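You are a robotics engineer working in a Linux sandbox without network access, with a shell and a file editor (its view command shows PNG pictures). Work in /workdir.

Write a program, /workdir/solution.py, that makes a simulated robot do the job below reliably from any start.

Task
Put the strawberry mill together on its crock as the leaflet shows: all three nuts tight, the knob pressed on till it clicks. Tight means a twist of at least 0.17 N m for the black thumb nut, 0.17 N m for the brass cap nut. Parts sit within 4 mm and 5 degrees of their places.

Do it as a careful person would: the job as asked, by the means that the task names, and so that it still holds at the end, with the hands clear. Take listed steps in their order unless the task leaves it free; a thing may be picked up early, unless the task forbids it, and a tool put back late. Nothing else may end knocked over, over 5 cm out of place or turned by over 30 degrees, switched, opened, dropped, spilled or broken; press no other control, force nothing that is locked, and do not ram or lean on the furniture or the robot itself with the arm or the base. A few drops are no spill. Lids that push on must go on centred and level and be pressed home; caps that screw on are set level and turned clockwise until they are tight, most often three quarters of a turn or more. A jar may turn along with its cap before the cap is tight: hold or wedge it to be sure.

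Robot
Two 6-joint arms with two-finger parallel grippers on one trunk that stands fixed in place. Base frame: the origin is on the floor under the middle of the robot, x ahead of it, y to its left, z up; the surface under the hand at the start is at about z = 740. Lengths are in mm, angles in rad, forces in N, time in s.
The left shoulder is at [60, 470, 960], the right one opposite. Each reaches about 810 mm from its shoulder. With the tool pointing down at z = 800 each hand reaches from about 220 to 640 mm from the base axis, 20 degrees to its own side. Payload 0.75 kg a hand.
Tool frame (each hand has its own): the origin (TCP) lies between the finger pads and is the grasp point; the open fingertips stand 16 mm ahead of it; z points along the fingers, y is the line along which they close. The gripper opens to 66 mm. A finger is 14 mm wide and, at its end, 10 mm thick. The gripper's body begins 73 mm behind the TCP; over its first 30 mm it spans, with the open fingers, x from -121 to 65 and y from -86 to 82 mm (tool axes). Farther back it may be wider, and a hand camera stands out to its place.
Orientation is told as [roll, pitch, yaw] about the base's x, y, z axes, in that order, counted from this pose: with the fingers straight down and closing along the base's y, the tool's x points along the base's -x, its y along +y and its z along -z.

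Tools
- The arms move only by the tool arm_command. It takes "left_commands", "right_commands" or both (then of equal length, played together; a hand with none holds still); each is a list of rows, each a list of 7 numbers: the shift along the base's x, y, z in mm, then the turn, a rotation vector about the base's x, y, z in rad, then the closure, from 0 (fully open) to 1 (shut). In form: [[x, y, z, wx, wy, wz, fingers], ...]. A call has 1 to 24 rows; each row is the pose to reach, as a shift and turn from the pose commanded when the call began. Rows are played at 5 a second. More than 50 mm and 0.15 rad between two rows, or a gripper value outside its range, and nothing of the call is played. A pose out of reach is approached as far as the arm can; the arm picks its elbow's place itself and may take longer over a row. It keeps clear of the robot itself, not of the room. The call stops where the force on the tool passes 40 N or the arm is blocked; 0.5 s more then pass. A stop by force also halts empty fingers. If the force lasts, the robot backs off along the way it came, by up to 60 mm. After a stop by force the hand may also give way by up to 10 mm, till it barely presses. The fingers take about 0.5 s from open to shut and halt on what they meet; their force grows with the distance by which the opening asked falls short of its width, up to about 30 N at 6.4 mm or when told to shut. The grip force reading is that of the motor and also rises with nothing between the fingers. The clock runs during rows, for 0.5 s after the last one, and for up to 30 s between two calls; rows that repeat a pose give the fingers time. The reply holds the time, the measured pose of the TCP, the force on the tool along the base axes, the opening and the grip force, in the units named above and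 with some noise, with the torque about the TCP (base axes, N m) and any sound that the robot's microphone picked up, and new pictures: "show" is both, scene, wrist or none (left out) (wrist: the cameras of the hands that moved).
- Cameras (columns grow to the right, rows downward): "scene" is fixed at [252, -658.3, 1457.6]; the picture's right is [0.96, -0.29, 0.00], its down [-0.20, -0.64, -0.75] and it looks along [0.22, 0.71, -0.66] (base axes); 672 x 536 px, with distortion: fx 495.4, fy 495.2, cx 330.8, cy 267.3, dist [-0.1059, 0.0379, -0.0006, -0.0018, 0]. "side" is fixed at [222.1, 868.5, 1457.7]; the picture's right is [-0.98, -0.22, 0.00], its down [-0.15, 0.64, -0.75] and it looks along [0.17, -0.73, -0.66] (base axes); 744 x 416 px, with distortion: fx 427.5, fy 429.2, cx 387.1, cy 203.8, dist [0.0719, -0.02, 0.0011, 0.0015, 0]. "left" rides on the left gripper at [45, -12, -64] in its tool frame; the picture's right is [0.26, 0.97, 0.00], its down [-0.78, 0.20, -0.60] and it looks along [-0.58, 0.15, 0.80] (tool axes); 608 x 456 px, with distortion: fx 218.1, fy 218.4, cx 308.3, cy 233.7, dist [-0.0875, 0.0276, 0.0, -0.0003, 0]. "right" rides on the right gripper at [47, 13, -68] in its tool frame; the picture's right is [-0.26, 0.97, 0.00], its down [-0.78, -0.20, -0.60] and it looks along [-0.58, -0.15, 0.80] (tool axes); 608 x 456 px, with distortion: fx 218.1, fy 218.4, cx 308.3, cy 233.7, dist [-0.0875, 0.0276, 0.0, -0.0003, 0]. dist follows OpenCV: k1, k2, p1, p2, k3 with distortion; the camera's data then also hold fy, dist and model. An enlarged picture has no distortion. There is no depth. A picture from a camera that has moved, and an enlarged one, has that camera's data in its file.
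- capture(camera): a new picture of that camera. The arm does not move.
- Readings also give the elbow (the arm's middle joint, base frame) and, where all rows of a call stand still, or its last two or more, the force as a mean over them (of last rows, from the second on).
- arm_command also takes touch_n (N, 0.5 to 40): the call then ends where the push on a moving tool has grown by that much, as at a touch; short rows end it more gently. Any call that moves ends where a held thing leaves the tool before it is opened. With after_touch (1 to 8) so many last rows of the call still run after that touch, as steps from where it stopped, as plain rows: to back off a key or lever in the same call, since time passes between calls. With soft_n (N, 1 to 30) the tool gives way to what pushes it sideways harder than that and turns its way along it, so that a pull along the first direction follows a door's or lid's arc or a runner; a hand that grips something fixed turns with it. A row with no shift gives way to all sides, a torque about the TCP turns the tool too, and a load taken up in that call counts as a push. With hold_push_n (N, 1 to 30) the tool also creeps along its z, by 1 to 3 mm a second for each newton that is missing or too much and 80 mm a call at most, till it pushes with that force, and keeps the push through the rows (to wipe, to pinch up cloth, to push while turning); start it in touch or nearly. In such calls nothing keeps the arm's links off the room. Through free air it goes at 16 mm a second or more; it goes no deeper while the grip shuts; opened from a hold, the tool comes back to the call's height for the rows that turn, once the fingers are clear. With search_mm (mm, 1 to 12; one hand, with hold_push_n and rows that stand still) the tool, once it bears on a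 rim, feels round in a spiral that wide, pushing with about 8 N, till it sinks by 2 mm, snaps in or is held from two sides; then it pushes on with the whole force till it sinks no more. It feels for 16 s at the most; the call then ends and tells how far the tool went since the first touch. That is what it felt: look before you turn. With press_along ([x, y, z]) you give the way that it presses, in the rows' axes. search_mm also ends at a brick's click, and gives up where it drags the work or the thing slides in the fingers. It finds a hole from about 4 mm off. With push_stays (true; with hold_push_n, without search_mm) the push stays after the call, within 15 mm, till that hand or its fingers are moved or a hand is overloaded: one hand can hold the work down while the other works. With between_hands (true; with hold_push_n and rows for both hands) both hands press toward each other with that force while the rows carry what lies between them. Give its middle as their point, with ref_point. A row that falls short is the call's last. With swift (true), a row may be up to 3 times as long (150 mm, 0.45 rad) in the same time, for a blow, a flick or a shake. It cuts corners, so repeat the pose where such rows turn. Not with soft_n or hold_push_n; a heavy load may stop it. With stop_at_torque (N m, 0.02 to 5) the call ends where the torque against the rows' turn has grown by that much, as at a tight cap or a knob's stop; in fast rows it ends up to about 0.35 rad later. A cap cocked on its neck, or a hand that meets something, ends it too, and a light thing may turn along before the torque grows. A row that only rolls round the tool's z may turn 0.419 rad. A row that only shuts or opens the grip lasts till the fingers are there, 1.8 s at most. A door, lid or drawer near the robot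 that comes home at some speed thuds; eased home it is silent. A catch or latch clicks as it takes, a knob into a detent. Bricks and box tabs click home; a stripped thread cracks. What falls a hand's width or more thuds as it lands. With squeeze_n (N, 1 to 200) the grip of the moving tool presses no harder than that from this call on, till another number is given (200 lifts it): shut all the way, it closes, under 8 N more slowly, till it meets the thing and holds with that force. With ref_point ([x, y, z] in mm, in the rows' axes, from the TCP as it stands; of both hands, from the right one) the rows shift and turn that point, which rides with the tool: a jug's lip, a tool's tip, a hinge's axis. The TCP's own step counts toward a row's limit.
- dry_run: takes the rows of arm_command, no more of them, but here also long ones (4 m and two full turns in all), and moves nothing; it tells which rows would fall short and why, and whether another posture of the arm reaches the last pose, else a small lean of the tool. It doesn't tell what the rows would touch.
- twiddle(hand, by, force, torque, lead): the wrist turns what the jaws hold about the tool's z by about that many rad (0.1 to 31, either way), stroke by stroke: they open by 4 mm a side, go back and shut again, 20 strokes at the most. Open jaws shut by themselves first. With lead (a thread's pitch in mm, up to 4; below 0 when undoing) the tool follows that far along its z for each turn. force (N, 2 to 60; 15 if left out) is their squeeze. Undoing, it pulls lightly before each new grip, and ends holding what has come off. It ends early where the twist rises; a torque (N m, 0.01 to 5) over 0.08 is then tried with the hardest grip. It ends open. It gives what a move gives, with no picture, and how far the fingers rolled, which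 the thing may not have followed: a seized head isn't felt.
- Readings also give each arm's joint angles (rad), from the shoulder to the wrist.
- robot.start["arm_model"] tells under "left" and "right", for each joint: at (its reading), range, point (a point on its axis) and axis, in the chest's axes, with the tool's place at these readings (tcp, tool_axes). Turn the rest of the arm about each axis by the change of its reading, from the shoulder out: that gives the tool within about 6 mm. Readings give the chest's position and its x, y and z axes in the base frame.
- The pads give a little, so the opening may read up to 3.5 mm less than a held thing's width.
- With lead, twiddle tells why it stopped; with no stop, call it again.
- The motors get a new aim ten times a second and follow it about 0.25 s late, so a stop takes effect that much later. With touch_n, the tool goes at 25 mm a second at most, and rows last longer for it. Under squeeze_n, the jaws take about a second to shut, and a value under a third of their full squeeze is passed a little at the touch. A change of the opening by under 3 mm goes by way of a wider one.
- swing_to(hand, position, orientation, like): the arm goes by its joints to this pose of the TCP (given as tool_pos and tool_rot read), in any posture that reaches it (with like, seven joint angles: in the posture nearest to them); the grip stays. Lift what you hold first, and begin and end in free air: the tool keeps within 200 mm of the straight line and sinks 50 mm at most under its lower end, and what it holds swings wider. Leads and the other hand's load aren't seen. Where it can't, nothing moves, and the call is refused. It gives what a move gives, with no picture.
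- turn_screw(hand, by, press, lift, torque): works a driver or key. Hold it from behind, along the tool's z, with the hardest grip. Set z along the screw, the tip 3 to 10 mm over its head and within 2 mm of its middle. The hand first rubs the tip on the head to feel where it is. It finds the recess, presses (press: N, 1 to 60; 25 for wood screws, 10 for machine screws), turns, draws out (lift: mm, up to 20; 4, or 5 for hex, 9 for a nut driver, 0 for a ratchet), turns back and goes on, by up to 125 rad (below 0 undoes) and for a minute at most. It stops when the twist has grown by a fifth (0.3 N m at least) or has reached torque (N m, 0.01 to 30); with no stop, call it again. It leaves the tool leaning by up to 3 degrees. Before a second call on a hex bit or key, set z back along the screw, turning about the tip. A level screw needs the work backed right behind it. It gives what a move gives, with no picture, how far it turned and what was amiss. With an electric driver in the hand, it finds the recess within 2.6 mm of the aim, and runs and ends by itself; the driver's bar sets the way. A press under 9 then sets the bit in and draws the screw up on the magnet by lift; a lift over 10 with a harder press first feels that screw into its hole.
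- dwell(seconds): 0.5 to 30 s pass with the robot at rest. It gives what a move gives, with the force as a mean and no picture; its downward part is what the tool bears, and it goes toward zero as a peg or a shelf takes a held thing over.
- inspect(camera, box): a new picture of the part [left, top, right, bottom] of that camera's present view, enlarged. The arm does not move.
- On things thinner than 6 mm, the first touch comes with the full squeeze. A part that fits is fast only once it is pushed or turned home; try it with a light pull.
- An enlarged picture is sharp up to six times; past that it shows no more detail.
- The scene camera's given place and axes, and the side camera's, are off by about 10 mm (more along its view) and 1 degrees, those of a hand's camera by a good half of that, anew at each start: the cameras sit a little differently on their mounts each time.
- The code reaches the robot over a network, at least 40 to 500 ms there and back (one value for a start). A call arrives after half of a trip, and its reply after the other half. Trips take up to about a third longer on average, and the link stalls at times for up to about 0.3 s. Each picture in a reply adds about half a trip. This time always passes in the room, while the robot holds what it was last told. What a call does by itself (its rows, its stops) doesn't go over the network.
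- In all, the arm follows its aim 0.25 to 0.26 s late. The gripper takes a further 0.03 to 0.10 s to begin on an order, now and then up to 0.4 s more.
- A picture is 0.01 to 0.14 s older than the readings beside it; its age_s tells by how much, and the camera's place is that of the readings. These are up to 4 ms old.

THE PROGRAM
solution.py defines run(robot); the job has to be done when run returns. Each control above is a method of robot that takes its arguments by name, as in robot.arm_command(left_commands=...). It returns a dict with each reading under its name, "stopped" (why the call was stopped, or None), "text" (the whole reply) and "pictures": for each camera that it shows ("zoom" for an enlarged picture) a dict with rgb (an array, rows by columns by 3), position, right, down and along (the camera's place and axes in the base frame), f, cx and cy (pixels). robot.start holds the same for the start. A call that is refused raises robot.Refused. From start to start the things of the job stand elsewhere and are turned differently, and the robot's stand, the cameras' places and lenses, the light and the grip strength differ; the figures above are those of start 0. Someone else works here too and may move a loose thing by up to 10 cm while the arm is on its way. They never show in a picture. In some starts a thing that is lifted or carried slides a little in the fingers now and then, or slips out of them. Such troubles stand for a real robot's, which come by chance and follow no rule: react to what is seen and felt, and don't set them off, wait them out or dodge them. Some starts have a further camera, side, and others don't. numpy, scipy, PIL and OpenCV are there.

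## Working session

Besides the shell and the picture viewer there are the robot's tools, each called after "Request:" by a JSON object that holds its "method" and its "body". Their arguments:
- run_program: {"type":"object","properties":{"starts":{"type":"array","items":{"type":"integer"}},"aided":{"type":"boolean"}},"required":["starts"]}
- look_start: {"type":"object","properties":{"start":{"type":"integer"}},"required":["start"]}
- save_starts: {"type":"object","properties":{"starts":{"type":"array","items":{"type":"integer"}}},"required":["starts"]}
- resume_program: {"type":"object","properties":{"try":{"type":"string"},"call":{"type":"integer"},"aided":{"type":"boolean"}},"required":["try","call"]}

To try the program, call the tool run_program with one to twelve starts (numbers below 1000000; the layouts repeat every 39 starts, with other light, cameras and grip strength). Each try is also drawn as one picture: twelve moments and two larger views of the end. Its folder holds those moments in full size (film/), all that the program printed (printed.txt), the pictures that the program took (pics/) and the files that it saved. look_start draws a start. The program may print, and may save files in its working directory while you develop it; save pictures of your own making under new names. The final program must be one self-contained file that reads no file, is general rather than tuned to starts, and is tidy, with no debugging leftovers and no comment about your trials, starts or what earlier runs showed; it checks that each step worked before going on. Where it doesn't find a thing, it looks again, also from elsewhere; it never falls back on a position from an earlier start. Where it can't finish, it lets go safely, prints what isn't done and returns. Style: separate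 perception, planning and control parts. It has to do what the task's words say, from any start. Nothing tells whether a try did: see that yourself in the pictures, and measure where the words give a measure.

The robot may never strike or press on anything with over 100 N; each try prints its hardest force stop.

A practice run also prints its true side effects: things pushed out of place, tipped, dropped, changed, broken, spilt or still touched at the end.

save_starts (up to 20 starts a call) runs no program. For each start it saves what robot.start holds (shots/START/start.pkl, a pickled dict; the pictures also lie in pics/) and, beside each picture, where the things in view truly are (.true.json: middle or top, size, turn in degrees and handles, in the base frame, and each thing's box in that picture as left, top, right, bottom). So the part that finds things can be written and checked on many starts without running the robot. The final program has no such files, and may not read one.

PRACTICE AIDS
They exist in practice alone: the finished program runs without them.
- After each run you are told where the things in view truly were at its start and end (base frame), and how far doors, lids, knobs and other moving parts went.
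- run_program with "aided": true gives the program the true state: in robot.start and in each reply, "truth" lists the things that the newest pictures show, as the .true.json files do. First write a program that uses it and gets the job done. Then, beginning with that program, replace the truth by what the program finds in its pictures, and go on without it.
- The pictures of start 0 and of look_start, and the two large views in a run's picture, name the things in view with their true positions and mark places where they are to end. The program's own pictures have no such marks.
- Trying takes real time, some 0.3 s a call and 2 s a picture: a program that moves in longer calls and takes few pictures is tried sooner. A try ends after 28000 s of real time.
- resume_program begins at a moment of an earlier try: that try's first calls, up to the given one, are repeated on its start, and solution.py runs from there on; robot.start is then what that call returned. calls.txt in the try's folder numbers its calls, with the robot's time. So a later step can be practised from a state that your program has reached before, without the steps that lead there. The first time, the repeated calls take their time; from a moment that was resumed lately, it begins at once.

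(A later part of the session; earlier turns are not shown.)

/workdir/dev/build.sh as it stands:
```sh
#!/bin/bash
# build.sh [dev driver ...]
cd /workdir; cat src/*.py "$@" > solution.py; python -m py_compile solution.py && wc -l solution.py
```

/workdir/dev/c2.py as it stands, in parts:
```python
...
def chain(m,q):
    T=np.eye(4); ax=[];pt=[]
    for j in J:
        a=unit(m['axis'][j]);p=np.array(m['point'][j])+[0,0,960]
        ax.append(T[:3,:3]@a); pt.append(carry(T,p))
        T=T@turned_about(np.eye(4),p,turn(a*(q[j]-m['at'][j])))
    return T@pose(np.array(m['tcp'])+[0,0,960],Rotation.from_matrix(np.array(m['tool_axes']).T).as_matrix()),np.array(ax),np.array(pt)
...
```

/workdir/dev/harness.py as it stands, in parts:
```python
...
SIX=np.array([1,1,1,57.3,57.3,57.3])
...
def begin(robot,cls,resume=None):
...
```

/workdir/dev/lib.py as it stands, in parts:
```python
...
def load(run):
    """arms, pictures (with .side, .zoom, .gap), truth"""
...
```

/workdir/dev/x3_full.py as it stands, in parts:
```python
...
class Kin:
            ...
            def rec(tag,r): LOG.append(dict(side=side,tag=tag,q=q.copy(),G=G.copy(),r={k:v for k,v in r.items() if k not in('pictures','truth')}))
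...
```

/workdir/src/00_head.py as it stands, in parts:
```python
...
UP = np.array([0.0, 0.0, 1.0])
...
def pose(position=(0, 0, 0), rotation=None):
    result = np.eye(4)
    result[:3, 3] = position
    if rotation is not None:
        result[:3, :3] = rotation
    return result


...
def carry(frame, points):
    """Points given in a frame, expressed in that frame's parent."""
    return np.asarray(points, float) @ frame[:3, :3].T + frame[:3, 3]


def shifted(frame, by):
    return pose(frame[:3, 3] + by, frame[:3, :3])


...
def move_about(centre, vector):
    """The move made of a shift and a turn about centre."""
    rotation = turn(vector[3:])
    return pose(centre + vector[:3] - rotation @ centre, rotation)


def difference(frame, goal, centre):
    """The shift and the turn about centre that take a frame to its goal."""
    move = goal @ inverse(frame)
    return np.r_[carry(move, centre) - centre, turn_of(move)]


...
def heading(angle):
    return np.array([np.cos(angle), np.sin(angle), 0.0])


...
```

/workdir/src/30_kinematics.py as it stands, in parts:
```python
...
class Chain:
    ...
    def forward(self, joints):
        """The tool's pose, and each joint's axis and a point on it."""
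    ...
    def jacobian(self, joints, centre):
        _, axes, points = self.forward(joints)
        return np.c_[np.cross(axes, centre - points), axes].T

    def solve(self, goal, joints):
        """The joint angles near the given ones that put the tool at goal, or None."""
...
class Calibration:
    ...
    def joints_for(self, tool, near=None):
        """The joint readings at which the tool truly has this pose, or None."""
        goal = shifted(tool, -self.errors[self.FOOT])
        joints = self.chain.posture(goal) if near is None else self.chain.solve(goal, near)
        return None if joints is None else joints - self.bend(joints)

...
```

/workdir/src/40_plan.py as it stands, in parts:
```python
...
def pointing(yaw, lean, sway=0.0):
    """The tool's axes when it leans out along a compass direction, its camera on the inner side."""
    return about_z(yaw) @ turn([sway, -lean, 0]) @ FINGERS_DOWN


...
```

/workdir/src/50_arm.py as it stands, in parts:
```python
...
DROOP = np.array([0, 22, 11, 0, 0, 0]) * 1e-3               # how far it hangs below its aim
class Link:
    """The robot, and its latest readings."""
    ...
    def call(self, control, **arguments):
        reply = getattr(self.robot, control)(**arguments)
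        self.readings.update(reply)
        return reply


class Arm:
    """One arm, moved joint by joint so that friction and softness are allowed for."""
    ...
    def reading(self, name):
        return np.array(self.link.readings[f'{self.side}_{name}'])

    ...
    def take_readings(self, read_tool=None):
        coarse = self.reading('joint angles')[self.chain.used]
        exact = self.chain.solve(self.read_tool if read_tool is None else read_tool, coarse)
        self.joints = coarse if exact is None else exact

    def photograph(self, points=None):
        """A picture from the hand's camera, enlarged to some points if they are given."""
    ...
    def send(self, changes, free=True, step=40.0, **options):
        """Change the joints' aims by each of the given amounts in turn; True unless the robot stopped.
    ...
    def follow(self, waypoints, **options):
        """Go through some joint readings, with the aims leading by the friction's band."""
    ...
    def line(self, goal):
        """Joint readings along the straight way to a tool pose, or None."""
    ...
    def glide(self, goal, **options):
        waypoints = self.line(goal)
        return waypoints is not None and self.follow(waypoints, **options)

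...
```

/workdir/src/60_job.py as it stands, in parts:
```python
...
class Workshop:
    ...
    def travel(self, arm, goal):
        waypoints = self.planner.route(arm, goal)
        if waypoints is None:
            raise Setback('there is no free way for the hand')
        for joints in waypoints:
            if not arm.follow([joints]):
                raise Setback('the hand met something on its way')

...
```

```bash
cd /workdir; cat > dev/q2.py <<'E'
exec(open('/workdir/dev/lib.py').read())
log=pickle.load(open(glob.glob(f'/workdir/runs/{sys.argv[1]}*')[0]+'/rec.pkl','rb')); side=sys.argv[2]
st=pickle.load(open('/workdir/shots/0/start.pkl','rb'))
class R: start=st
link=Link(R); A=Arm(link,side); link.readings.update(log[0][2]); A.take_readings(); aim=A.read_tool; qa=A.joints
for n,(name,k,r) in enumerate(log):
    rows=k.get(side+'_commands'); q0=A.joints
    link.readings.update(r); A.take_readings(); qa0=qa
    if rows:
        aim=move_about(aim[:3,3],np.array(rows[-1][:6]))@aim; qa=A.chain.solve(aim,A.joints)
    if int(sys.argv[3])<=n<=int(sys.argv[4]) and name!='inspect': print(n,name[:4],len(rows) if rows else 0,'daim',((qa-qa0)*1e3).round(0),'dq',((A.joints-q0)*1e3).round(0),'lead',((qa-A.joints+DROOP)*1e3).round(0))
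E
python dev/q2.py 009 left 13 30;python dev/q2.py 009 left 57 83
```

```text
13 arm_ 16 daim [-999.  159.   34.    3. -162.  -46.] dq [-980.  137.   43.    2. -159.  -43.] lead [ -3.  30.  10. -16.  -7.   9.]
15 arm_ 7 daim [ -19. -263.  577.   38. -730.  -18.] dq [ -22. -250.  570.   67. -717.  -53.] lead [ -1.  17.  18. -44. -19.  44.]
17 arm_ 15 daim [ 273.  277. -382. -391.  468. 1906.] dq [ 278.  263. -364. -460.  464. 1969.] lead [ -6.  31.  -0.  24. -15. -19.]
19 arm_ 24 daim [ -451.    56.  -110.   764.    27. -3669.] dq [ -458.    68.  -132.   794.    57. -3683.] lead [  1.  20.  22.  -6. -45.  -5.]
20 arm_ 1 daim [-1.  0. -0.  2. -0. -7.] dq [-0.  1. -3.  0.  6. -7.] lead [  0.  18.  25.  -5. -52.  -5.]
22 arm_ 24 daim [ 198.  -32.   43. -268.  -56. 3399.] dq [ 205.  -21.   50. -302.  -92. 3417.] lead [ -6.   8.  18.  29. -15. -23.]
23 arm_ 10 daim [  65.  -29.   50.  -87.  -79. 1058.] dq [  66.  -22.   34.  -92.  -48. 1065.] lead [ -6.   0.  34.  35. -46. -30.]
25 arm_ 24 daim [  641.   318.  -762.   -31.   494. -2395.] dq [  630.   288.  -714.    13.   437. -2422.] lead [  4.  31. -13.  -9.  11.  -2.]
26 arm_ 5 daim [  66.   29.  -70.   -4.   40. -244.] dq [  58.   39.  -88.    3.   52. -251.] lead [ 12.  21.   5. -17.  -0.   4.]
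28 arm_ 14 daim [  28. -216.  468.   20. -451. 1235.] dq [  38. -197.  466.  -15. -456. 1248.] lead [ 1.  2.  8. 18.  4. -8.]
30 arm_ 16 daim [ -865.  -811.   697.   -26.   458. -1199.] dq [ -864.  -826.   675.     5.   474. -1208.] lead [  0.  17.  29. -13. -12.   1.]
57 arm_ 0 daim [0. 0. 0. 0. 0. 0.] dq [0. 0. 0. 0. 0. 0.] lead [  4.  25.  23. -11. -15.   4.]
58 arm_ 1 daim [ 0.  0.  0. -0. -0.  0.] dq [-0.  0. -0.  0. -0. -0.] lead [  4.  25.  23. -12. -15.   4.]
59 arm_ 17 daim [  940.  1130. -1126.     9.   116.   551.] dq [  938.  1121. -1090.    -2.    90.   556.] lead [  6.  33. -13.  -1.  10.  -1.]
61 arm_ 5 daim [   3.   57.   64.   11. -112.   25.] dq [   4.   54.   49.    8. -101.   19.] lead [ 5. 36.  2.  3. -0.  6.]
62 arm_ 2 daim [-0.  0.  0. -6. 13.  7.] dq [ 0. -1. 12. -4. -4. 11.] lead [ 5. 37. -9.  1. 17.  2.]
63 arm_ 3 daim [ -0. -29.  13.   5. -13.  -9.] dq [ 0.  1.  6.  5. -6. -3.] lead [ 5.  6. -2.  2.  9. -4.]
64 arm_ 2 daim [ -0.  -4. -15.  -6.   7.   0.] dq [ 1. -2. -3. -4.  5.  1.] lead [  4.   4. -14.  -1.  10.  -5.]
65 arm_ 2 daim [-12.  -2.   0.  -0.  -7.  -0.] dq [-4. -3. -2.  0. -3. -6.] lead [ -4.   5. -12.  -1.   6.   1.]
66 arm_ 2 daim [-0. -0.  0. 14. -0. -0.] dq [ 0. -1.  1.  6. -4.  0.] lead [ -4.   6. -12.   7.  10.   0.]
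67 arm_ 1 daim [-0.  0. -0.  0.  0. -0.] dq [-1. -0. -1.  5.  1. -1.] lead [ -3.   6. -11.   3.   9.   1.]
69 arm_ 4 daim [-16. -83. 157.  -2. -72. -75.] dq [ -6. -79. 145.   2. -76. -77.] lead [-13.   2.   1.  -2.  13.   3.]
70 arm_ 4 daim [-28. -78. 148.  -5. -58. -74.] dq [-23. -75. 138.  -3. -52. -81.] lead [-18.  -1.  11.  -4.   7.  11.]
71 arm_ 4 daim [-25. -71. 132.  -3. -59. -71.] dq [-27. -75. 136.  -2. -62. -68.] lead [-16.   3.   6.  -5.   9.   7.]
72 arm_ 4 daim [-20. -60. 108.  -2. -46. -83.] dq [-26. -63. 109.  -1. -43. -86.] lead [-9.  6.  6. -6.  7. 10.]
73 arm_ 4 daim [-18. -57. 103.  -2. -46. -79.] dq [-20. -55.  96.   1. -40. -84.] lead [-7.  4. 13. -8.  1. 15.]
74 arm_ 4 daim [-24. -60. 105.  -3. -45. -80.] dq [-22. -66. 112.  -1. -48. -79.] lead [ -9.  10.   7. -11.   4.  14.]
75 arm_ 1 daim [-3.  5. -7.  1.  5. -4.] dq [-3. -1.  2.  3. -1. -9.] lead [ -9.  15.  -2. -13.  10.  19.]
76 arm_ 1 daim [-0.  6. -9. -2.  6.  4.] dq [ 0. -1. -2. -2.  8.  1.] lead [ -9.  22.  -9. -13.   8.  22.]
77 arm_ 1 daim [-0.  7. -7. -0. -2.  3.] dq [ 0.  0. -4. -2.  6.  6.] lead [-10.  28. -11. -11.  -0.  19.]
79 arm_ 2 daim [11.  0.  6. -0. -0. -3.] dq [ 0.  1. -2.  0.  2. -1.] lead [  0.  28.  -3. -11.  -3.  17.]
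80 arm_ 1 daim [-0. -0. -0.  0.  0. -0.] dq [-0.  1. -2.  0.  2.  3.] lead [  0.  27.  -1. -11.  -4.  14.]
81 arm_ 6 daim [  -3. -102.  -64.   -4.  153.   -1.] dq [ -1. -89. -66.  -6. 152.   5.] lead [-2. 14.  0. -9. -3.  7.]
83 arm_ 13 daim [-828. -660.  396.  -12.  168. -140.] dq [-831. -670.  372.   -8.  176. -141.] lead [  1.  24.  24. -13. -11.   9.]
```

```bash
cd /workdir; cat > dev/e2.py <<'E'


def main(robot):
    job=begin(robot,Workshop,('009_start0','towed')); W=job.world; A=job.left; rng=np.random.default_rng(1)
    def show(tag,G):
        q0=A.joints; A.photograph(carry(A.tool,[[0,0,40]])); c=carry(A.tool,[0,0,12])
        log(tag,(difference(A.tool,G,c)*SIX).round(2),'qerr',((A.calibration.joints_for(G,A.joints)-A.joints)*1e3).round(1),'quant',((A.joints-q0)*1e3).round(1))
    for k in range(8):
        az=-.7+rng.uniform(-.2,.2); G=pose(np.r_[(A.shoulder+rng.uniform(450,565)*heading(az))[:2],890],pointing(az+rng.uniform(-1,1),0))
        job.travel(A,shifted(G,35*UP)); show('hover',shifted(G,35*UP))
        step=(20,4)[k%2]; A.glide(G,step=step); show(f'down{step}',G)
        A.send([np.zeros(6)]); show('still',G)
        for j in range(3):
            centre=carry(A.tool,[0,0,12]); error=difference(A.tool,G,centre); weights = np.array([1, 1, 0.2, 10, 10, 100])
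            J=A.chain.jacobian(A.joints, centre)[:, 3:] * weights[:, None]; d=np.linalg.lstsq(J, error * weights, rcond=None)[0]
            A.follow([A.joints+np.r_[0,0,0,d]]); show(f' wrist{(d*1e3).round(1)}',G)
        G=shifted(G,-6*UP); q=A.calibration.joints_for(shifted(A.tool,-6*UP),A.joints); A.follow([q],step=2); show('down6',G)
E
dev/build.sh dev/harness.py dev/e2.py
```

```text
1533 solution.py
```

Request:
{"method": "resume_program", "body": {"try": "009_start0", "call": 83}}

```text
start 0: the program ran to its end; ended at 306 s after 112 calls; force stops 0; side effects: none; picture: runs/010_start0/film.png
truly, at the start (base frame, mm): stoneware crock middle [507.0, 45.0, 795.0], turned 165.0 degrees; mill hopper middle [552.0, 467.0, 775.0], turned -95.0 degrees; sieve disc middle [369.0, 451.0, 754.0], turned 96.0 degrees; mill paddle middle [322.0, 53.0, 773.0], turned -3.0 degrees; red bridge bar middle [434.0, -213.0, 759.0], turned -1.0 degrees; mill crank middle [425.0, -318.0, 757.0], turned -93.0 degrees; black thumb nut middle [344.0, -103.0, 747.0], turned -62.0 degrees; black thumb nut middle [404.0, -167.0, 751.0], turned 153.0 degrees; brass cap nut middle [337.0, -21.0, 748.0], turned 6.0 degrees; red crank knob middle [462.0, -93.0, 757.0], turned -96.0 degrees; yellow hopper tray middle [459.0, 405.0, 749.0], turned -84.0 degrees; yellow crank tray middle [433.0, -263.0, 748.0], turned -91.0 degrees
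truly, at the end (base frame, mm): stoneware crock middle [495.0, 85.0, 795.0], turned 146.0 degrees; mill hopper middle [552.0, 467.0, 775.0], turned -95.0 degrees; sieve disc middle [369.0, 451.0, 754.0], turned 96.0 degrees; mill paddle middle [322.0, 53.0, 773.0], turned -3.0 degrees; red bridge bar middle [434.0, -213.0, 759.0], turned -1.0 degrees; mill crank middle [425.0, -318.0, 757.0], turned -93.0 degrees; black thumb nut middle [344.0, -103.0, 747.0], turned -62.0 degrees; black thumb nut middle [404.0, -167.0, 751.0], turned 153.0 degrees; brass cap nut middle [337.0, -21.0, 748.0], turned 6.0 degrees; red crank knob middle [462.0, -93.0, 757.0], turned -96.0 degrees; yellow hopper tray middle [459.0, 405.0, 749.0], turned -84.0 degrees; mill leaflet middle [779.0, 7.0, 873.0], turned -91.0 degrees; yellow crank tray middle [433.0, -263.0, 748.0], turned -91.0 degrees
```

```bash
cd /workdir; cat runs/010_start0/log.txt; python - <<'E'
import pickle
log=pickle.load(open('/workdir/runs/010_start0/rec.pkl','rb')); last=None
for n,(name,k,r) in enumerate(log):
    c=[t['centre'] for t in r.get('truth',[]) if 'crock' in t['name']]
    if c and c!=last: print(n+83,name,r.get('time'),c,log[n-1][2].get('left_tool_pos')); last=c
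E
```

```text
[85] hover [ 2.48 -0.27  1.56 -0.45 -0.21  0.03] qerr [-3.9  2.5 -9.8  3.7 -0.3 -3.3] quant [ 0.2 -5.5 11.   1.5 -6.1  0.4]
[87] down20 [ 0.54  0.7   1.27 -0.15  0.11  0.16] qerr [-2.8 -1.2 -2.1  3.2  3.2 -0.3] quant [-0.1 -0.5  1.5  1.2 -0.7  0.3]
[89] still [ 0.9   0.32  2.61 -0.22  0.03  0.15] qerr [-2.7 -1.3 -6.4  3.3  5.9 -0.5] quant [-0.2 -0.8  2.9  1.8 -0.8  0.3]
[91]  wrist[-3.9 -2.3  3.1] [-0.48 -0.66  6.62 -0.61  0.15 -0.28] qerr [-2.3 -9.1 -5.3  9.9  9.8 -8.4] quant [-0.2 -0.6  1.4  1.1 -3.6  2.1]
[93]  wrist[ 4.  -0.3 -5.4] [ 0.07 -1.37  6.8  -0.77 -0.07 -0.31] qerr [-1.8 -9.9 -4.5  9.7  4.9 -8.4] quant [ 0.2 -0.6  1.4 -0.2  0.   0.1]
[95]  wrist[ 4.9 -4.4 -6. ] [-0.3   0.31  7.94 -0.28  0.05  0.08] qerr [ -1.7 -10.   -8.    4.4  15.6  -1. ] quant [-0.4 -1.6  3.5  2.  -1.5 -1.5]
[97] down6 [-1.98  1.69  9.44 -0.1   0.29  0.17] qerr [ -1.8 -16.9  -0.1   4.6  20.    0.5] quant [ 0.1 -1.5  3.1  1.6 -0.3 -0.4]
[99] hover [-1.22  1.22  2.08  0.18 -0.18  0.39] qerr [ 0.9 -8.6  7.1 -4.4  0.4  8.9] quant [-0.5 -0.2  0.2  0.2  0.2  0.5]
[101] down4 [ 0.96  0.65  2.13 -0.09 -0.08  0.05] qerr [-2.4 -2.2 -3.8  0.7  4.3 -1.8] quant [-1.  -1.2  2.3  0.5 -1.3 -1.9]
[103] still [ 1.31  0.64  2.56 -0.12 -0.12  0.06] qerr [-2.8 -2.3 -5.1  0.8  4.8 -2.1] quant [-1.  -0.7  1.6  0.4 -0.1 -1.9]
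[105]  wrist[-6.1 -3.9  3. ] [ 1.27  0.4   4.68 -0.35 -0.2  -0.37] qerr [ -3.6  -6.9  -4.8   3.9   5.8 -11.5] quant [ 0.2  1.  -0.9  0.1  1.3 -1.1]
[107]  wrist[-4.8 -4.3 -4.9] [-0.12  0.26  4.82 -0.41  0.19 -0.33] qerr [ -3.7  -7.1  -5.    8.3  11.5 -12.3] quant [-0.   0.6 -0.5  0.3  1.5 -0.3]
[109]  wrist[-0.7  1.1 -5.5] [-0.16 -0.05  5.02 -0.52  0.22 -0.27] qerr [ -4.1  -7.2  -5.4  10.5  11.7 -12.4] quant [-0.3 -0.3  1.1  1.5 -0.4 -0.2]
[111] down6 [-1.29  0.11  6.95 -0.56  0.19 -0.16] qerr [ -3.3 -13.9  -0.8  10.9  12.9 -10. ] quant [-0.7 -0.3  1.3  0.1 -0.8 -1.8]
[113] hover [ 1.31  1.69  0.31 -0.21 -0.06  0.5 ] qerr [-5.4 -1.7  1.8  2.6 -2.7  2.8] quant [-0.1  0.1 -0.6 -0.6  1.3 -0.2]
[115] down20 [-0.22  1.33  1.12 -0.02 -0.16  0.07] qerr [-1.5 -6.2  6.9 -1.3 -3.1  0.1] quant [-0.5  0.6 -0.9 -0.   1.3 -0.6]
[117] still [-0.06  1.09  1.56 -0.05 -0.22  0.05] qerr [-1.2 -6.6  6.  -1.3 -2.9  0.1] quant [-0.4 -0.3  0.6 -0.3 -0.1 -0.2]
[119]  wrist[-4.5  2.9  2.4] [ 1.14 -0.47  3.37 -0.39 -0.45  0.03] qerr [-1.1 -7.2  0.6  1.6 -3.6 -1. ] quant [-0.3  0.5 -0.3 -0.7  1.3  0.3]
[121]  wrist[-1.  -5.7  0.8] [-0.83 -0.97  4.72 -0.52  0.03 -0.14] qerr [-0.9 -9.3 -0.5  8.4  5.4 -5.9] quant [-0.3 -1.   2.  -1.5 -0.9 -0.5]
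[123]  wrist[ 6.4  0.8 -4.4] [ 0.5  -0.74  4.97 -0.46 -0.45 -0.21] qerr [ -0.4 -10.9   1.4   2.7  -1.4  -4.9] quant [-0.3  0.8 -0.8  0.1  0.1 -0.7]
[125] down6 [ 0.87 -0.22  7.43 -0.42 -0.66 -0.27] qerr [ -0.6 -15.8   1.4   0.    0.9  -5.2] quant [ 0.2  0.5 -0.2 -0.9 -0.3  1.4]
[127] hover [ 3.72  2.99  2.84 -0.41 -0.5   0.48] qerr [ -8.  -12.   11.9  -2.3 -10.9   0.6] quant [ 0.9  0.4 -0.7 -0.8  0.6  0.4]
[129] down4 [ 1.75  1.74  6.21 -0.38 -0.15  0.6 ] qerr [ -5.5 -12.6   1.7   2.2   4.1   4.6] quant [-0.2 -0.3  2.1  0.9 -0.2 -0.5]
[131] still [ 1.77  1.47  6.53 -0.43 -0.18  0.58] qerr [ -5.2 -12.7   0.9   2.3   4.2   4.5] quant [ 0.3 -0.3  1.7  0.6 -1.   0.4]
[133]  wrist[-11.3   0.   12.6] [-0.07 -0.77  6.72 -0.9   0.07  0.13] qerr [ -3.3 -13.7   1.9  11.1   0.5  -3.4] quant [ 0.3 -0.1  0.8  0.8 -1.4  0. ]
[135]  wrist[ 2.6 -2.6  1.6] [-0.19 -0.28  7.68 -0.65  0.02 -0.36] qerr [ -2.3 -14.   -0.8   7.6   6.3 -10.2] quant [ 0.   0.5 -1.5  0.8  1.9 -0.5]
[137]  wrist[ 1.7 -0.5 -6.7] [ 0.62  0.24  7.86 -0.53 -0.15 -0.4 ] qerr [ -2.7 -14.   -1.4   3.9   6.7 -10.5] quant [-0.1 -0.2  0.1  1.3 -0.3  0.1]
[139] down6 [ 0.45 -0.36 11.77 -0.71 -0.21 -0.24] qerr [ -2.2 -19.4  -4.9   5.   12.5  -7.5] quant [ 0.2 -1.3  2.5 -0.2 -0.6 -0.9]
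[141] hover [-0.35 -0.37  3.38 -0.3  -0.11 -0.17] qerr [ 0.  -6.5  0.4  2.4  1.2 -3.1] quant [ 0.5 -0.2 -0.5 -0.2  1.5 -0.1]
[143] down20 [-0.64  0.13  1.99  0.17  0.17 -0.04] qerr [ 0.7 -0.2 -6.4 -0.  11.  -0.1] quant [ 0.3 -1.   2.3  0.5 -0.8  1.1]
[145] still [-0.59 -0.12  2.44  0.13  0.12 -0.05] qerr [ 1.  -0.7 -7.1 -0.1 11.1  0.1] quant [ 0.3 -0.3  1.   0.6  1.   1.2]
[147]  wrist[ 2.4  1.6 -1.4] [ 0.28 -0.41  4.17 -0.   -0.21  0.49] qerr [ 1.2 -3.8 -7.2 -2.5  8.5 10.3] quant [-0.1 -0.9  1.6  1.1 -0.4  0.2]
[149]  wrist[ 0.4 -2.3  8.5] [ 0.44 -0.77  6.39 -0.2  -0.41  0.48] qerr [ 1.4 -8.7 -5.8 -2.5  7.  10.4] quant [ 0.4 -0.8  1.2  0.2 -0.9  1.1]
[151]  wrist[ 1.2 -4.   8.1] [-0.62  0.44  6.45  0.17 -0.15  0.14] qerr [ 1.8 -8.6 -6.3 -4.1 15.2  5. ] quant [-0.1 -0.2  0.9  0.4  0.2 -0.3]
[153] down6 [-2.05  1.09 10.68 -0.   -0.18 -0.11] qerr [  2.  -21.4   2.9  -2.2  16.4   0.6] quant [ 0.1  0.2 -0.2  1.   0.   0.3]
[155] hover [-2.53 -1.1   0.41 -0.25  0.29 -0.18] qerr [ 2.4 -3.7  4.5  6.8  0.4 -2.6] quant [ 0.1  0.2 -0.2  0.2 -0.5  0.8]
[157] down4 [ 0.39  1.32  4.55 -0.15 -0.37  0.04] qerr [ -1.6 -12.    3.7  -2.5   1.9   0. ] quant [-0.7  0.6 -1.3  1.6  1.5 -0.6]
[159] still [ 0.44  1.3   4.77 -0.17 -0.4   0.05] qerr [ -1.6 -12.6   3.8  -2.6   1.7   0.2] quant [-0.2 -0.3  0.2 -0.1 -0.9  0.5]
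[161]  wrist[-6.6  2.4  3.4] [ 1.19 -2.48  5.47 -1.13 -0.57  0.19] qerr [ -1.5 -12.8   1.5   9.1  -9.   -1.7] quant [-0.  -0.4  0.5 -0.5 -0.1 -0. ]
[163]  wrist[  5.6 -11.9   1. ] [-0.53  0.38  5.76 -0.38 -0.07 -0.17] qerr [ -1.8 -12.9   0.8   4.5   7.1  -6.5] quant [ 0.3 -0.6  1.4  1.1 -0.4  0.1]
[165]  wrist[ 0.3  3.  -3.1] [ 0.05  0.78  6.32 -0.3  -0.22 -0.03] qerr [ -1.9 -13.9   0.4   1.5   7.3  -3.1] quant [-0.3  0.5 -0.1  0.9  0.7 -0.7]
[167] down6 [-0.35  0.55  8.92 -0.5  -0.24  0.16] qerr [ -2.1 -19.8   1.    4.2  10.2  -1.1] quant [-0.4  0.1 -0.2 -0.2 -0.1 -0.4]
[169] hover [-0.56 -0.35  1.93 -0.15 -0.5  -0.15] qerr [ 3.4 -8.   6.4 -4.6 -6.2  1.9] quant [-0.6  0.3 -0.1 -0.2  0.8 -0.9]
[171] down20 [-1.03  0.09  1.72  0.01 -0.06 -0.13] qerr [ 1.8 -5.   2.4 -0.9  2.3 -0.1] quant [-0.7  1.6 -1.9 -0.8  2.3  0.5]
[173] still [-0.78 -0.05  2.15 -0.04 -0.09 -0.12] qerr [ 1.6 -5.3  1.4 -0.8  2.5 -0.2] quant [-0.9  0.2  0.2 -0.1 -0.1 -0.3]
[175]  wrist[ 3.1  2.4 -3.1] [ 1.5  -0.5   3.25 -0.23 -0.76 -0.13] qerr [ 1.5 -7.7  1.4 -7.3 -5.6  1.7] quant [-0.9  0.2  0.5  0.  -0.4 -0.2]
[177]  wrist[-3.7 -6.6 -1.1] [ 1.12  0.05  3.45 -0.12 -0.61 -0.13] qerr [ 1.1 -7.9  1.1 -6.8 -1.9  1.2] quant [-0.8  0.1 -0.2 -0.8  0.9  0.2]
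[179]  wrist[-4.2 -3.5 -0.8] [-0.23  0.79  4.66  0.09 -0.11  0.34] qerr [ 0.3 -8.3 -2.5 -2.6 10.7  7.1] quant [ 0.4  0.4 -1.1 -2.3  1.6  1.2]
[181] down6 [-0.41  0.07  6.66 -0.19 -0.13  0.38] qerr [  0.2 -12.3  -2.8   0.8  11.4   6.5] quant [-0.1  0.4  0.4 -0.7 -0.  -0.5]
[183] hover [ 0.22  0.41  2.14  0.21 -0.22  0.23] qerr [ 1.3 -2.2 -3.5 -5.4  5.8  6.4] quant [-1.  -0.2  0.9 -0.8 -1.6 -1.3]
[185] down4 [ 0.65  0.4   0.76 -0.08  0.05  0.02] qerr [-2.1 -0.5 -1.8  1.6  2.1 -2.2] quant [-1.3  0.5  0.  -0.8  1.3 -1.4]
[187] still [ 0.9   0.36  1.16 -0.11  0.01  0.03] qerr [-2.4 -0.9 -2.5  1.6  2.3 -2.4] quant [-1.1  1.2 -1.2 -0.8  2.7 -1.3]
[189]  wrist[-4.4 -1.8  1.8] [ 1.2   0.61  3.31 -0.22 -0.1  -0.41] qerr [ -3.2  -5.1  -2.7   1.6   4.  -10.8] quant [-1.1 -0.4  1.1  0.1  0.3 -0.9]
[191]  wrist[-6.2 -2.  -5.4] [-0.33  1.07  3.1  -0.06  0.3  -0.35] qerr [ -2.9  -4.7  -2.6   4.6  10.4 -10.3] quant [-1.2 -0.4  0.1  0.   1.2 -2. ]
[193]  wrist[-2.5  4.7 -5.3] [ 0.16  0.04  3.39 -0.42  0.23 -0.15] qerr [-3.7 -5.2 -2.7  8.4  5.7 -8.7] quant [-0.9 -0.2  0.   1.7  3.8 -2.8]
[195] down6 [-0.17  0.24  4.47 -0.32  0.32 -0.08] qerr [-3.4 -6.2 -4.8  8.3 11.1 -7.5] quant [-0.4 -0.7  2.2 -0.7 -0.5 -0.4]
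```

```bash
cd /workdir; cat dev/fr2.py; sed -n '/^def run/,$p' dev/x3_full.py | head -60; python - <<'E'
import pickle
log=pickle.load(open('/workdir/runs/010_start0/rec.pkl','rb'))
print(log[2][2].keys(), log[3][2]['text'][:100])
E
```

```text
exec(open('/workdir/dev/x3_full.py').read())
np.set_printoptions(linewidth=200,suppress=True)
W=np.full((4*260,6*330,3),255,np.uint8); row=0
for s in('0','5'):
  L=pickle.load(open(f'runs/007_start{s}/fr.pkl','rb')); AM=pickle.load(open(f'shots/{s}/start.pkl','rb'))['arm_model']
  for side in('right','left'):
    K=Kin(AM[side],np.array([0,0,960.])); prev=None; seg=-1; D=[]
    for e in L:
        if e['side']!=side: continue
        r=e['r']; T=pose(r[side+'_tool_pos'],Rotation.from_euler('xyz',r[side+'_tool_rot']).as_matrix()@FINGERS_DOWN)
        q=K.ik(T,np.array(r[side+'_joint angles'])[J])
        if e['tag']=='swing': seg+=1
        if e['tag']=='dwell' and seg==0 and s=='0': print(side,np.round(T[:3,3]-prev[2][:3,3],1),np.round((q-prev[1])*1e3,1))
        if e['tag']=='move' and not(side=='left' and seg==1):
            for j in range(6):
                x=np.clip((e['q']-prev[0])[j]*1e3,-39,39); y=(e['q']-q)[j]*1e3; mv=(q-prev[1])[j]*1e3
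                cv2.circle(W,(int(j*330+165+np.clip(mv,-39,39)*4),int(row*260+80-y*4)),3,[(255,0,0),(0,160,0),(0,0,255)][seg],-1)
        prev=(e['q'],q,T)
    for j in range(6):
        cv2.line(W,(j*330+165,row*260),(j*330+165,row*260+255),(0,0,0)); 
        for y in(10,0,-10,-20,-30): cv2.line(W,(j*330+5,row*260+80-4*y),(j*330+325,row*260+80-4*y),(0,0,0) if y==0 else (200,200,200))
    row+=1
cv2.imwrite('view/a.png',W)
def run(robot):
    rng=np.random.default_rng(0);LOG=[]
    for side,sg in(('right',-1),('left',1)):
        K=Kin(robot.start['arm_model'][side],np.array([0,0,960.]))
        q=np.array(robot.start[side+'_joint angles'])[J]
        for dist,z,lean in((570,880,0),(420,820,0),(650,880,.35)):
            az=-sg*(.75 if z>850 else .1)
            G=pose(np.array([60,470*sg,z])+dist*heading(az),about_z(az)@turn([0,-lean,0])@FINGERS_DOWN)
            if z>850: G[2,3]+=30
            r=robot.swing_to(hand=side,position=G[:3,3].tolist(),orientation=Rotation.from_matrix(G[:3,:3]@FINGERS_DOWN).as_euler('xyz').tolist())
            q=K.ik(G,np.array(r[side+'_joint angles'])[J]);q0=q.copy()
            def rec(tag,r): LOG.append(dict(side=side,tag=tag,q=q.copy(),G=G.copy(),r={k:v for k,v in r.items() if k not in('pictures','truth')}))
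            rec('swing',r); print(r['text'])
            for k in range(2): rec('dwell',robot.dwell(seconds=1+3*k))
            for i in range(26):
                step=rng.normal(size=6)*np.array([.006,.008,.012,.02,.02,.02])*(1 if i%3 else 2)-.25*(q-q0)
                q=q+step;G2,_=K.fk(q)
                row=[*(G2[:3,3]-G[:3,3]),*turn_of(G2@inverse(G)),0]
                n=2
                rows=[[float(v*(k+1)/n) for v in row] for k in range(n)]
                r=robot.arm_command(**{side+'_commands':rows});G=G2;rec('move',r)
                if i%6==5: rec('dwell',robot.dwell(seconds=1))
        G=pose([300,300*sg,1000],FINGERS_DOWN)
        robot.swing_to(hand=side,position=G[:3,3].tolist(),orientation=[0,0,0])
    pickle.dump(LOG,open('fr.pkl','wb'))
dict_keys(['stopped', 'text', '5.88 times; it has an f, cx and cy of its own', 'pictures']) time: 182.9
left_tool_pos: [491.3, 109.4, 889.2]
left_tool_rot: [0.012, -0.031, -1.388]
left_contact
```

```bash
cd /workdir; cat > dev/e3.py <<'E'


def main(robot):
    job=begin(robot,Workshop); D=[]
    for A in job.arms:
        sg=1 if A.side=='right' else -1; az=sg*.15
        q=A.calibration.joints_for(pose(np.r_[(A.shoulder+540*heading(az))[:2],930],pointing(az,0))); A.follow([q])
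        aim=A.joints-DROOP+A.lead
        def go(rows,tag):
            nonlocal aim
            base=A.chain.forward(aim)[0]
            job.link.call('arm_command',**{A.side+'_commands':[[*map(float,difference(base,A.chain.forward(aim+r)[0],base[:3,3])),0] for r in rows]})
            aim=aim+rows[-1]; A.take_readings(); D.append((A.side,tag,aim.copy(),A.joints.copy(),A.reading('contact_force')))
        for js,step in(((1,4),3e-3),((2,3),2.5e-3),((0,5),2e-3)):
            e=np.zeros(6); e[list(js)]=step
            for k in [1]*14+[-1]*24+[1]*20+[-1]*10: go([e*k],js)
        for j in (1,2):
            e=np.zeros(6); e[j]=1e-3
            for size,n in((40,1),(-40,1),(40,4),(-40,4),(40,12),(-40,12),(60,2),(-60,2),(60,6),(-60,6),(60,20),(-60,20)):
                go([e*size*(k+1)/n for k in range(n)],('big',j,size,n)); go([e*0]*3,('still',j))
    pickle.dump(D,open('fr.pkl','wb'))
E
dev/build.sh dev/harness.py dev/e3.py
```

```text
1537 solution.py
```

Request:
{"method": "run_program", "body": {"starts": [1]}}

```text
start 1: the program ran to its end; ended at 547 s after 506 calls; force stops 0; side effects: none; picture: runs/011_start1/film.png
truly, at the start (base frame, mm): stoneware crock middle [573.0, 48.0, 795.0], turned -13.0 degrees; mill hopper middle [579.0, 278.0, 775.0], turned -178.0 degrees; sieve disc middle [407.0, 312.0, 754.0], turned -94.0 degrees; mill paddle middle [375.0, -37.0, 773.0], turned 12.0 degrees; red bridge bar middle [505.0, -255.0, 759.0], turned 0.0 degrees; mill crank middle [545.0, -158.0, 761.0], turned -117.0 degrees; black thumb nut middle [361.0, -203.0, 751.0], turned 86.0 degrees; black thumb nut middle [357.0, -462.0, 747.0], turned -163.0 degrees; brass cap nut middle [626.0, -144.0, 748.0], turned 124.0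 degrees; red crank knob middle [447.0, -463.0, 757.0], turned -23.0 degrees; yellow hopper tray middle [498.0, 319.0, 749.0], turned -84.0 degrees; yellow crank tray middle [505.0, -305.0, 748.0], turned -90.0 degrees
truly, at the end (base frame, mm): stoneware crock middle [573.0, 48.0, 795.0], turned -13.0 degrees; mill hopper middle [579.0, 278.0, 775.0], turned -178.0 degrees; sieve disc middle [407.0, 312.0, 754.0], turned -94.0 degrees; mill paddle middle [375.0, -37.0, 773.0], turned 12.0 degrees; red bridge bar middle [505.0, -255.0, 759.0], turned 0.0 degrees; mill crank middle [545.0, -158.0, 761.0], turned -117.0 degrees; black thumb nut middle [361.0, -203.0, 751.0], turned 86.0 degrees; black thumb nut middle [357.0, -462.0, 747.0], turned -163.0 degrees; brass cap nut middle [626.0, -144.0, 748.0], turned 124.0 degrees; red crank knob middle [447.0, -463.0, 757.0], turned -23.0 degrees; yellow crank tray middle [505.0, -305.0, 748.0], turned -90.0 degrees; yellow hopper tray middle [498.0, 319.0, 749.0], turned -84.0 degrees; green napkin middle [814.0, 491.0, 755.0]; mill leaflet middle [828.0, 21.0, 873.0], turned -90.0 degrees
```

```bash
cd /workdir; cat > dev/fr4.py <<'E'
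exec(open('/workdir/dev/lib.py').read())
D=pickle.load(open('runs/011_start1/fr.pkl','rb'))
W=np.full((2*330,6*300,3),255,np.uint8)
for row,side in enumerate(('left','right')):
    for j in range(6):
        S=[d for d in D if d[0]==side and d[1][0] not in('big','still') and j in d[1]]
        a=np.array([d[2][j] for d in S])*1e3; q=np.array([d[3][j] for d in S])*1e3; m=(a.max()+a.min())/2
        P=lambda x,y:(int(j*300+150+x*3.8),int(row*330+165-y*3.8))
        cv2.line(W,P(-38,-38),P(38,38),(200,200,200))
        for t in range(-30,31,10): cv2.line(W,P(t,-40),P(t,40),(235,235,235)); cv2.line(W,P(-38,t),P(38,t),(235,235,235))
        pts=[P(x-m,y-m-DROOP[j]*1e3) for x,y in zip(a,q)]
        for k,(u,v) in enumerate(zip(pts,pts[1:])): cv2.line(W,u,v,(200,0,0) if k<14 else (0,0,220) if k<38 else (0,150,0)); cv2.circle(W,v,2,(0,0,0),-1)
    for j in(1,2):
        print(side,j,[(d[1][2:],round((d[2]+DROOP-d[3])[j]*1e3),round((e[2]+DROOP-e[3])[j]*1e3)) for d,e in zip(D,D[1:]) if d[0]==side and d[1][:2]==('big',j)])
cv2.imwrite('view/a.png',W)
E
python dev/fr4.py
```

```text
left 1 [((40, 1), 10, 10), ((-40, 1), -30, -27), ((40, 4), 9, 8), ((-40, 4), -21, -19), ((40, 12), 14, 12), ((-40, 12), -21, -15), ((60, 2), 7, 6), ((-60, 2), -26, -24), ((60, 6), 8, 8), ((-60, 6), -24, -24), ((60, 20), 7, 6), ((-60, 20), -24, -23)]
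left 2 [((40, 1), 7, 6), ((-40, 1), -14, -6), ((40, 4), 2, 1), ((-40, 4), -18, -18), ((40, 12), 3, 2), ((-40, 12), -7, -8), ((60, 2), 3, 0), ((-60, 2), -17, -13), ((60, 6), 0, -1), ((-60, 6), -11, -8), ((60, 20), -2, -3), ((-60, 20), -2, 0)]
right 1 [((40, 1), 5, 5), ((-40, 1), -25, -24), ((40, 4), 2, 2), ((-40, 4), -30, -28), ((40, 12), 2, 2), ((-40, 12), -26, -22), ((60, 2), 5, 3), ((-60, 2), -26, -26), ((60, 6), 6, 5), ((-60, 6), -29, -27), ((60, 20), -2, 0), ((-60, 20), -28, -25)]
right 2 [((40, 1), 14, 16), ((-40, 1), 1, 1), ((40, 4), 14, 12), ((-40, 4), 5, 3), ((40, 12), 8, 11), ((-40, 12), 3, 6), ((60, 2), 19, 15), ((-60, 2), 3, 5), ((60, 6), 13, 12), ((-60, 6), 1, 4), ((60, 20), 13, 12), ((-60, 20), 3, 3)]
```

View /workdir/view/a.png

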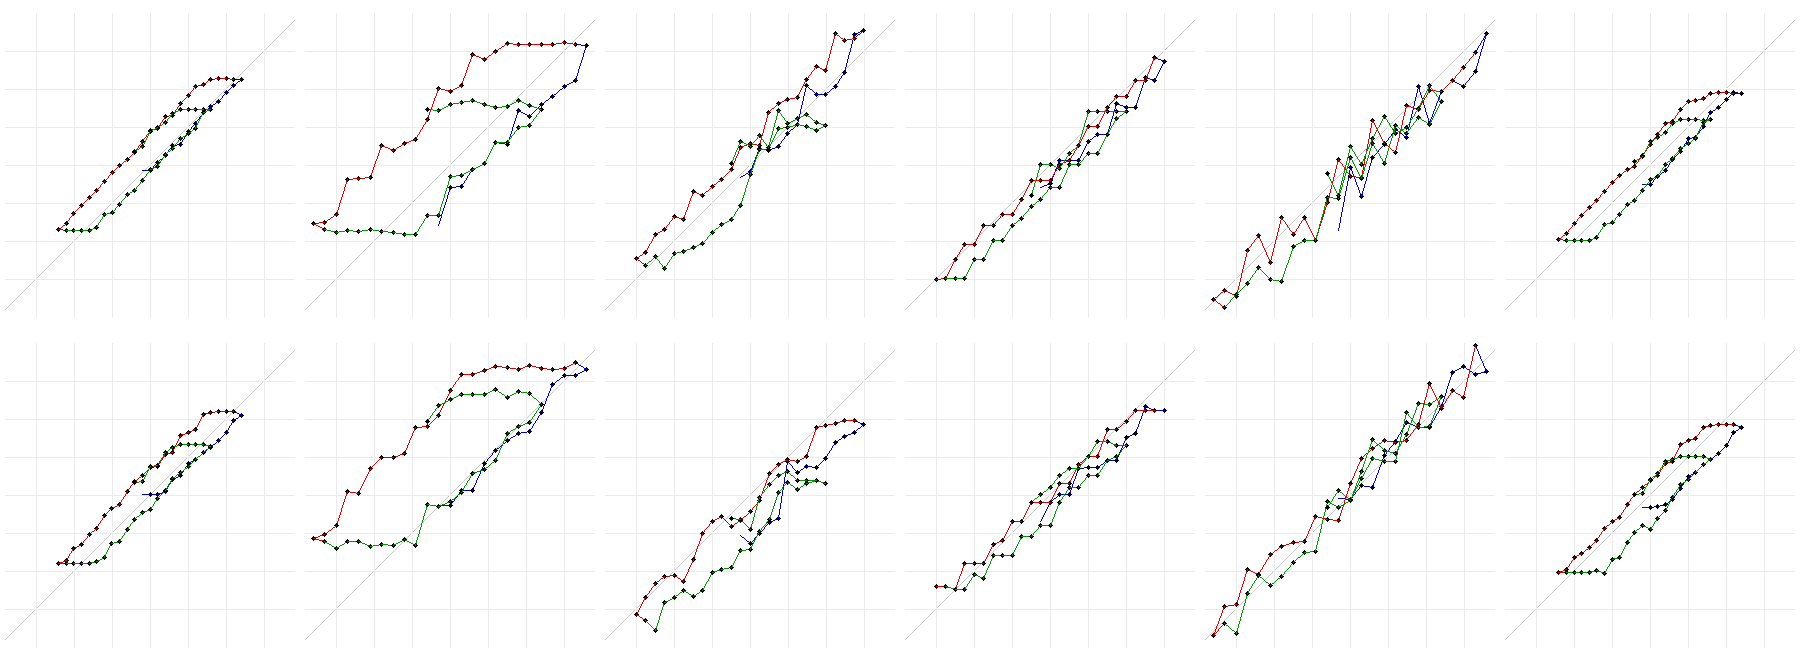

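```bash
cd /workdir; cat > dev/fr5.py <<'E'
exec(open('/workdir/dev/lib.py').read())
D=pickle.load(open('runs/011_start1/fr.pkl','rb')); log=pickle.load(open('runs/011_start1/rec.pkl','rb'))
off=len(log)-len(D)-1
raw=[np.array(l[2]['left_joint angles'])[[0,1,3,4,5,6]] for l in log]
k0=next(i for i in range(len(log)) if np.abs(raw[i]-D[0][3]).max()<.004 and np.abs(raw[i+5]-D[5][3]).max()<.004)
for i in list(range(8,44))+list(range(78,100)):
    d=D[i]; print(i,((d[2]-D[0][2])*1e3).round(0)[1:5],((d[3]-D[0][3])*1e3).round(0)[1:5],((raw[k0+i]-raw[k0])*1e3).round(0)[1:5],d[4])
E
python dev/fr5.py
```

```text
8 [24.  0.  0. 24.] [29. -9.  0. 28.] [ 28. -11.   0.  30.] [ 1.9 -0.8  2.4]
9 [27.  0.  0. 27.] [32. -9.  0. 37.] [ 31. -11.   0.  38.] [-8.8  1.   0. ]
10 [30.  0.  0. 30.] [34. -9.  0. 39.] [ 33. -11.   0.  40.] [-9.5  0.5 -0.2]
11 [33.  0.  0. 33.] [37. -8.  0. 38.] [34. -9.  0. 38.] [ 5.2 -1.2  2.4]
12 [36.  0.  0. 36.] [38. -5.  0. 42.] [38. -7.  2. 44.] [-8.6  1.1  0.6]
13 [39.  0.  0. 39.] [47. -7.  1. 52.] [47. -7.  2. 52.] [-16.2   2.   -2.2]
14 [36.  0.  0. 36.] [47. -7.  2. 47.] [47. -9.  2. 47.] [-3.   0.4  0.5]
15 [33.  0.  0. 33.] [48. -8.  2. 43.] [47. -9.  2. 44.] [1.3 0.  1.2]
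16 [30.  0.  0. 30.] [48. -7.  1. 40.] [47. -9.  2. 42.] [ 3.4 -0.5  0.2]
17 [27.  0.  0. 27.] [ 48. -11.   1.  37.] [ 47. -13.   2.  37.] [ 7.1 -1.7  0.2]
18 [24.  0.  0. 24.] [ 48. -11.   1.  37.] [ 47. -13.   2.  37.] [ 2.3 -1.1 -1.9]
19 [21.  0.  0. 21.] [ 48. -11.   1.  32.] [ 47. -13.   2.  31.] [11.4 -2.   0.3]
20 [18.  0.  0. 18.] [ 48. -13.   1.  33.] [ 47. -13.   2.  31.] [10.4 -2.2 -2.3]
21 [15.  0.  0. 15.] [ 46. -12.   0.  21.] [ 43. -11.   0.  21.] [16.7 -2.1 -0.6]
22 [12.  0.  0. 12.] [44. -9.  0. 23.] [ 43. -11.   0.  24.] [ 4.1 -0.5 -3.2]
23 [9. 0. 0. 9.] [ 45. -13.   0.  29.] [ 43. -13.   0.  28.] [-1.6 -0.1 -4.7]
24 [6. 0. 0. 6.] [ 37. -11.   0.  14.] [ 36. -13.   0.  14.] [15.6 -2.4 -1.1]
25 [3. 0. 0. 3.] [35. -8.  0. 14.] [ 34. -13.   0.  17.] [ 7.9 -0.9 -1.8]
26 [0. 0. 0. 0.] [ 36. -13.   4.  19.] [ 34. -13.   3.  17.] [ 8.4 -1.4 -3.2]
27 [-3.  0.  0. -3.] [ 28. -11.   3.   7.] [ 26. -13.   3.   9.] [17.9 -3.3  0.5]
28 [-6.  0.  0. -6.] [22. -8.  0. -3.] [21. -7.  0. -4.] [17.2 -2.5  1.8]
29 [-9.  0.  0. -9.] [ 22. -11.   3.   3.] [ 21. -11.   3.   2.] [12.3 -3.3 -0.2]
30 [-12.   0.   0. -12.] [20. -9.  2. -1.] [ 19. -11.   2.   0.] [11.1 -1.7 -0.4]
31 [-15.   0.   0. -15.] [ 21. -12.  -1.   3.] [ 19. -11.   0.   3.] [-2.3 -0.1 -5. ]
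32 [-18.   0.   0. -18.] [ 13. -11.  -0.  -9.] [ 12. -11.   0.  -9.] [16.5 -2.4 -0.1]
33 [-21.   0.   0. -21.] [ 12. -13.  -0.  -1.] [ 10. -13.   0.  -2.] [-1.7  0.9 -4.7]
34 [-24.   0.   0. -24.] [ 12. -14.  -0.  -5.] [ 10. -13.   0.  -5.] [ 4.9 -0.8 -3.8]
35 [-27.   0.   0. -27.] [  3. -13.   2. -17.] [  1. -13.   2. -19.] [18.1 -2.7  1.4]
36 [-30.   0.   0. -30.] [  1. -10.   1. -16.] [  0. -11.   2. -14.] [ 1.9 -0.9 -3.1]
37 [-33.   0.   0. -33.] [  1. -10.  -2. -18.] [  0. -13.  -2. -17.] [ 8.4 -2.2 -1.8]
38 [-30.   0.   0. -30.] [ -1. -11.  -0. -20.] [ -2. -11.   0. -19.] [11.7 -2.9 -0.8]
39 [-27.   0.   0. -27.] [ -2.  -9.  -0. -17.] [ -2. -11.   0. -16.] [ 7.2 -0.9 -1.1]
40 [-24.   0.   0. -24.] [ -1. -11.  -0. -14.] [ -2. -13.   0. -14.] [ 1.4 -0.1 -1.3]
41 [-21.   0.   0. -21.] [ -2.  -8.  -0. -10.] [-2. -9.  0. -9.] [-4.6  1.1 -2.5]
42 [-18.   0.   0. -18.] [ -1.  -9.  -0. -13.] [ -2.  -9.   0. -14.] [ 9.5 -1.8  2.1]
43 [-15.   0.   0. -15.] [ -2.  -8.  -0. -13.] [ -2.  -9.   0. -14.] [ 3.4 -1.  -0.4]
78 [-3. 27. 28. -3.] [24. 13. 24.  2.] [22. 13. 24.  2.] [16.7 -2.3  1.6]
79 [-3. 30. 30. -3.] [24. 17. 32.  2.] [22. 17. 31.  2.] [14.4 -1.9  0.7]
80 [-3. 32. 32. -3.] [23. 27. 31. -4.] [22. 26. 31. -4.] [17.7 -2.5 -0.1]
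81 [-3. 35. 35. -3.] [22. 28. 36.  2.] [22. 26. 36.  3.] [ 2.4 -0.8 -2. ]
82 [-3. 32. 32. -3.] [23. 26. 37.  5.] [21. 26. 36.  5.] [ 2.6 -1.1 -3.4]
83 [-3. 30. 30. -3.] [23. 25. 31.  3.] [21. 26. 33.  2.] [ 3.  -0.3 -1.1]
84 [-3. 27. 28. -3.] [21. 27. 31.  4.] [21. 24. 31.  5.] [-4.5  0.9 -2.9]
85 [-3. 25. 25. -3.] [22. 17. 27. 11.] [21. 17. 28. 10.] [-0.2  0.6 -2.2]
86 [-3. 22. 22. -3.] [21. 18. 27.  8.] [21. 17. 28.  9.] [-3.4  0.4 -2.2]
87 [-3. 20. 20. -3.] [21. 15. 24.  9.] [21. 13. 24.  9.] [-6.8  1.2 -3.9]
88 [-3. 17. 18. -3.] [22. 10. 19.  9.] [21. 10. 19.  9.] [-6.6  1.4 -4. ]
89 [-3. 15. 15. -3.] [22. 10. 19. 10.] [21. 10. 19. 10.] [-4.1  0.6 -3.5]
90 [-3. 12. 12. -3.] [20.  9. 14.  9.] [21.  6. 14. 10.] [-6.   1.4 -3.6]
91 [-3. 10. 10. -3.] [21.  6. 10.  8.] [21.  5. 10.  9.] [ 3.4  0.7 -2.2]
92 [-3.  7.  7. -3.] [21. -2.  9. 12.] [21. -2.  9. 12.] [-8.8  2.2 -4. ]
93 [-3.  5.  5. -3.] [21. -2.  5.  7.] [19. -2.  5.  7.] [ 4.8 -0.3 -1.7]
94 [-3.  2.  2. -3.] [20. -3.  5.  8.] [19. -4.  5.  9.] [-6.7  1.9 -3.3]
95 [-3.  0. -0. -3.] [22. -9.  5. 15.] [19. -7.  5. 12.] [-7.2  1.4 -2.4]
96 [-3. -2. -3. -3.] [ 21. -11.  -0.  13.] [ 19. -13.   0.  12.] [-7.5  1.8 -3.8]
97 [-3. -5. -5. -3.] [ 21. -13.  -4.   9.] [ 19. -13.  -4.   9.] [ 4.6  0.  -0.5]
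98 [-3. -7. -8. -3.] [ 20. -16.  -4.  13.] [ 19. -18.  -4.  14.] [-7.7  1.  -3.6]
99 [ -3. -10. -10.  -3.] [ 19. -14.  -7.   7.] [ 19. -18.  -7.   9.] [ 3.3 -0.2 -1.9]
```

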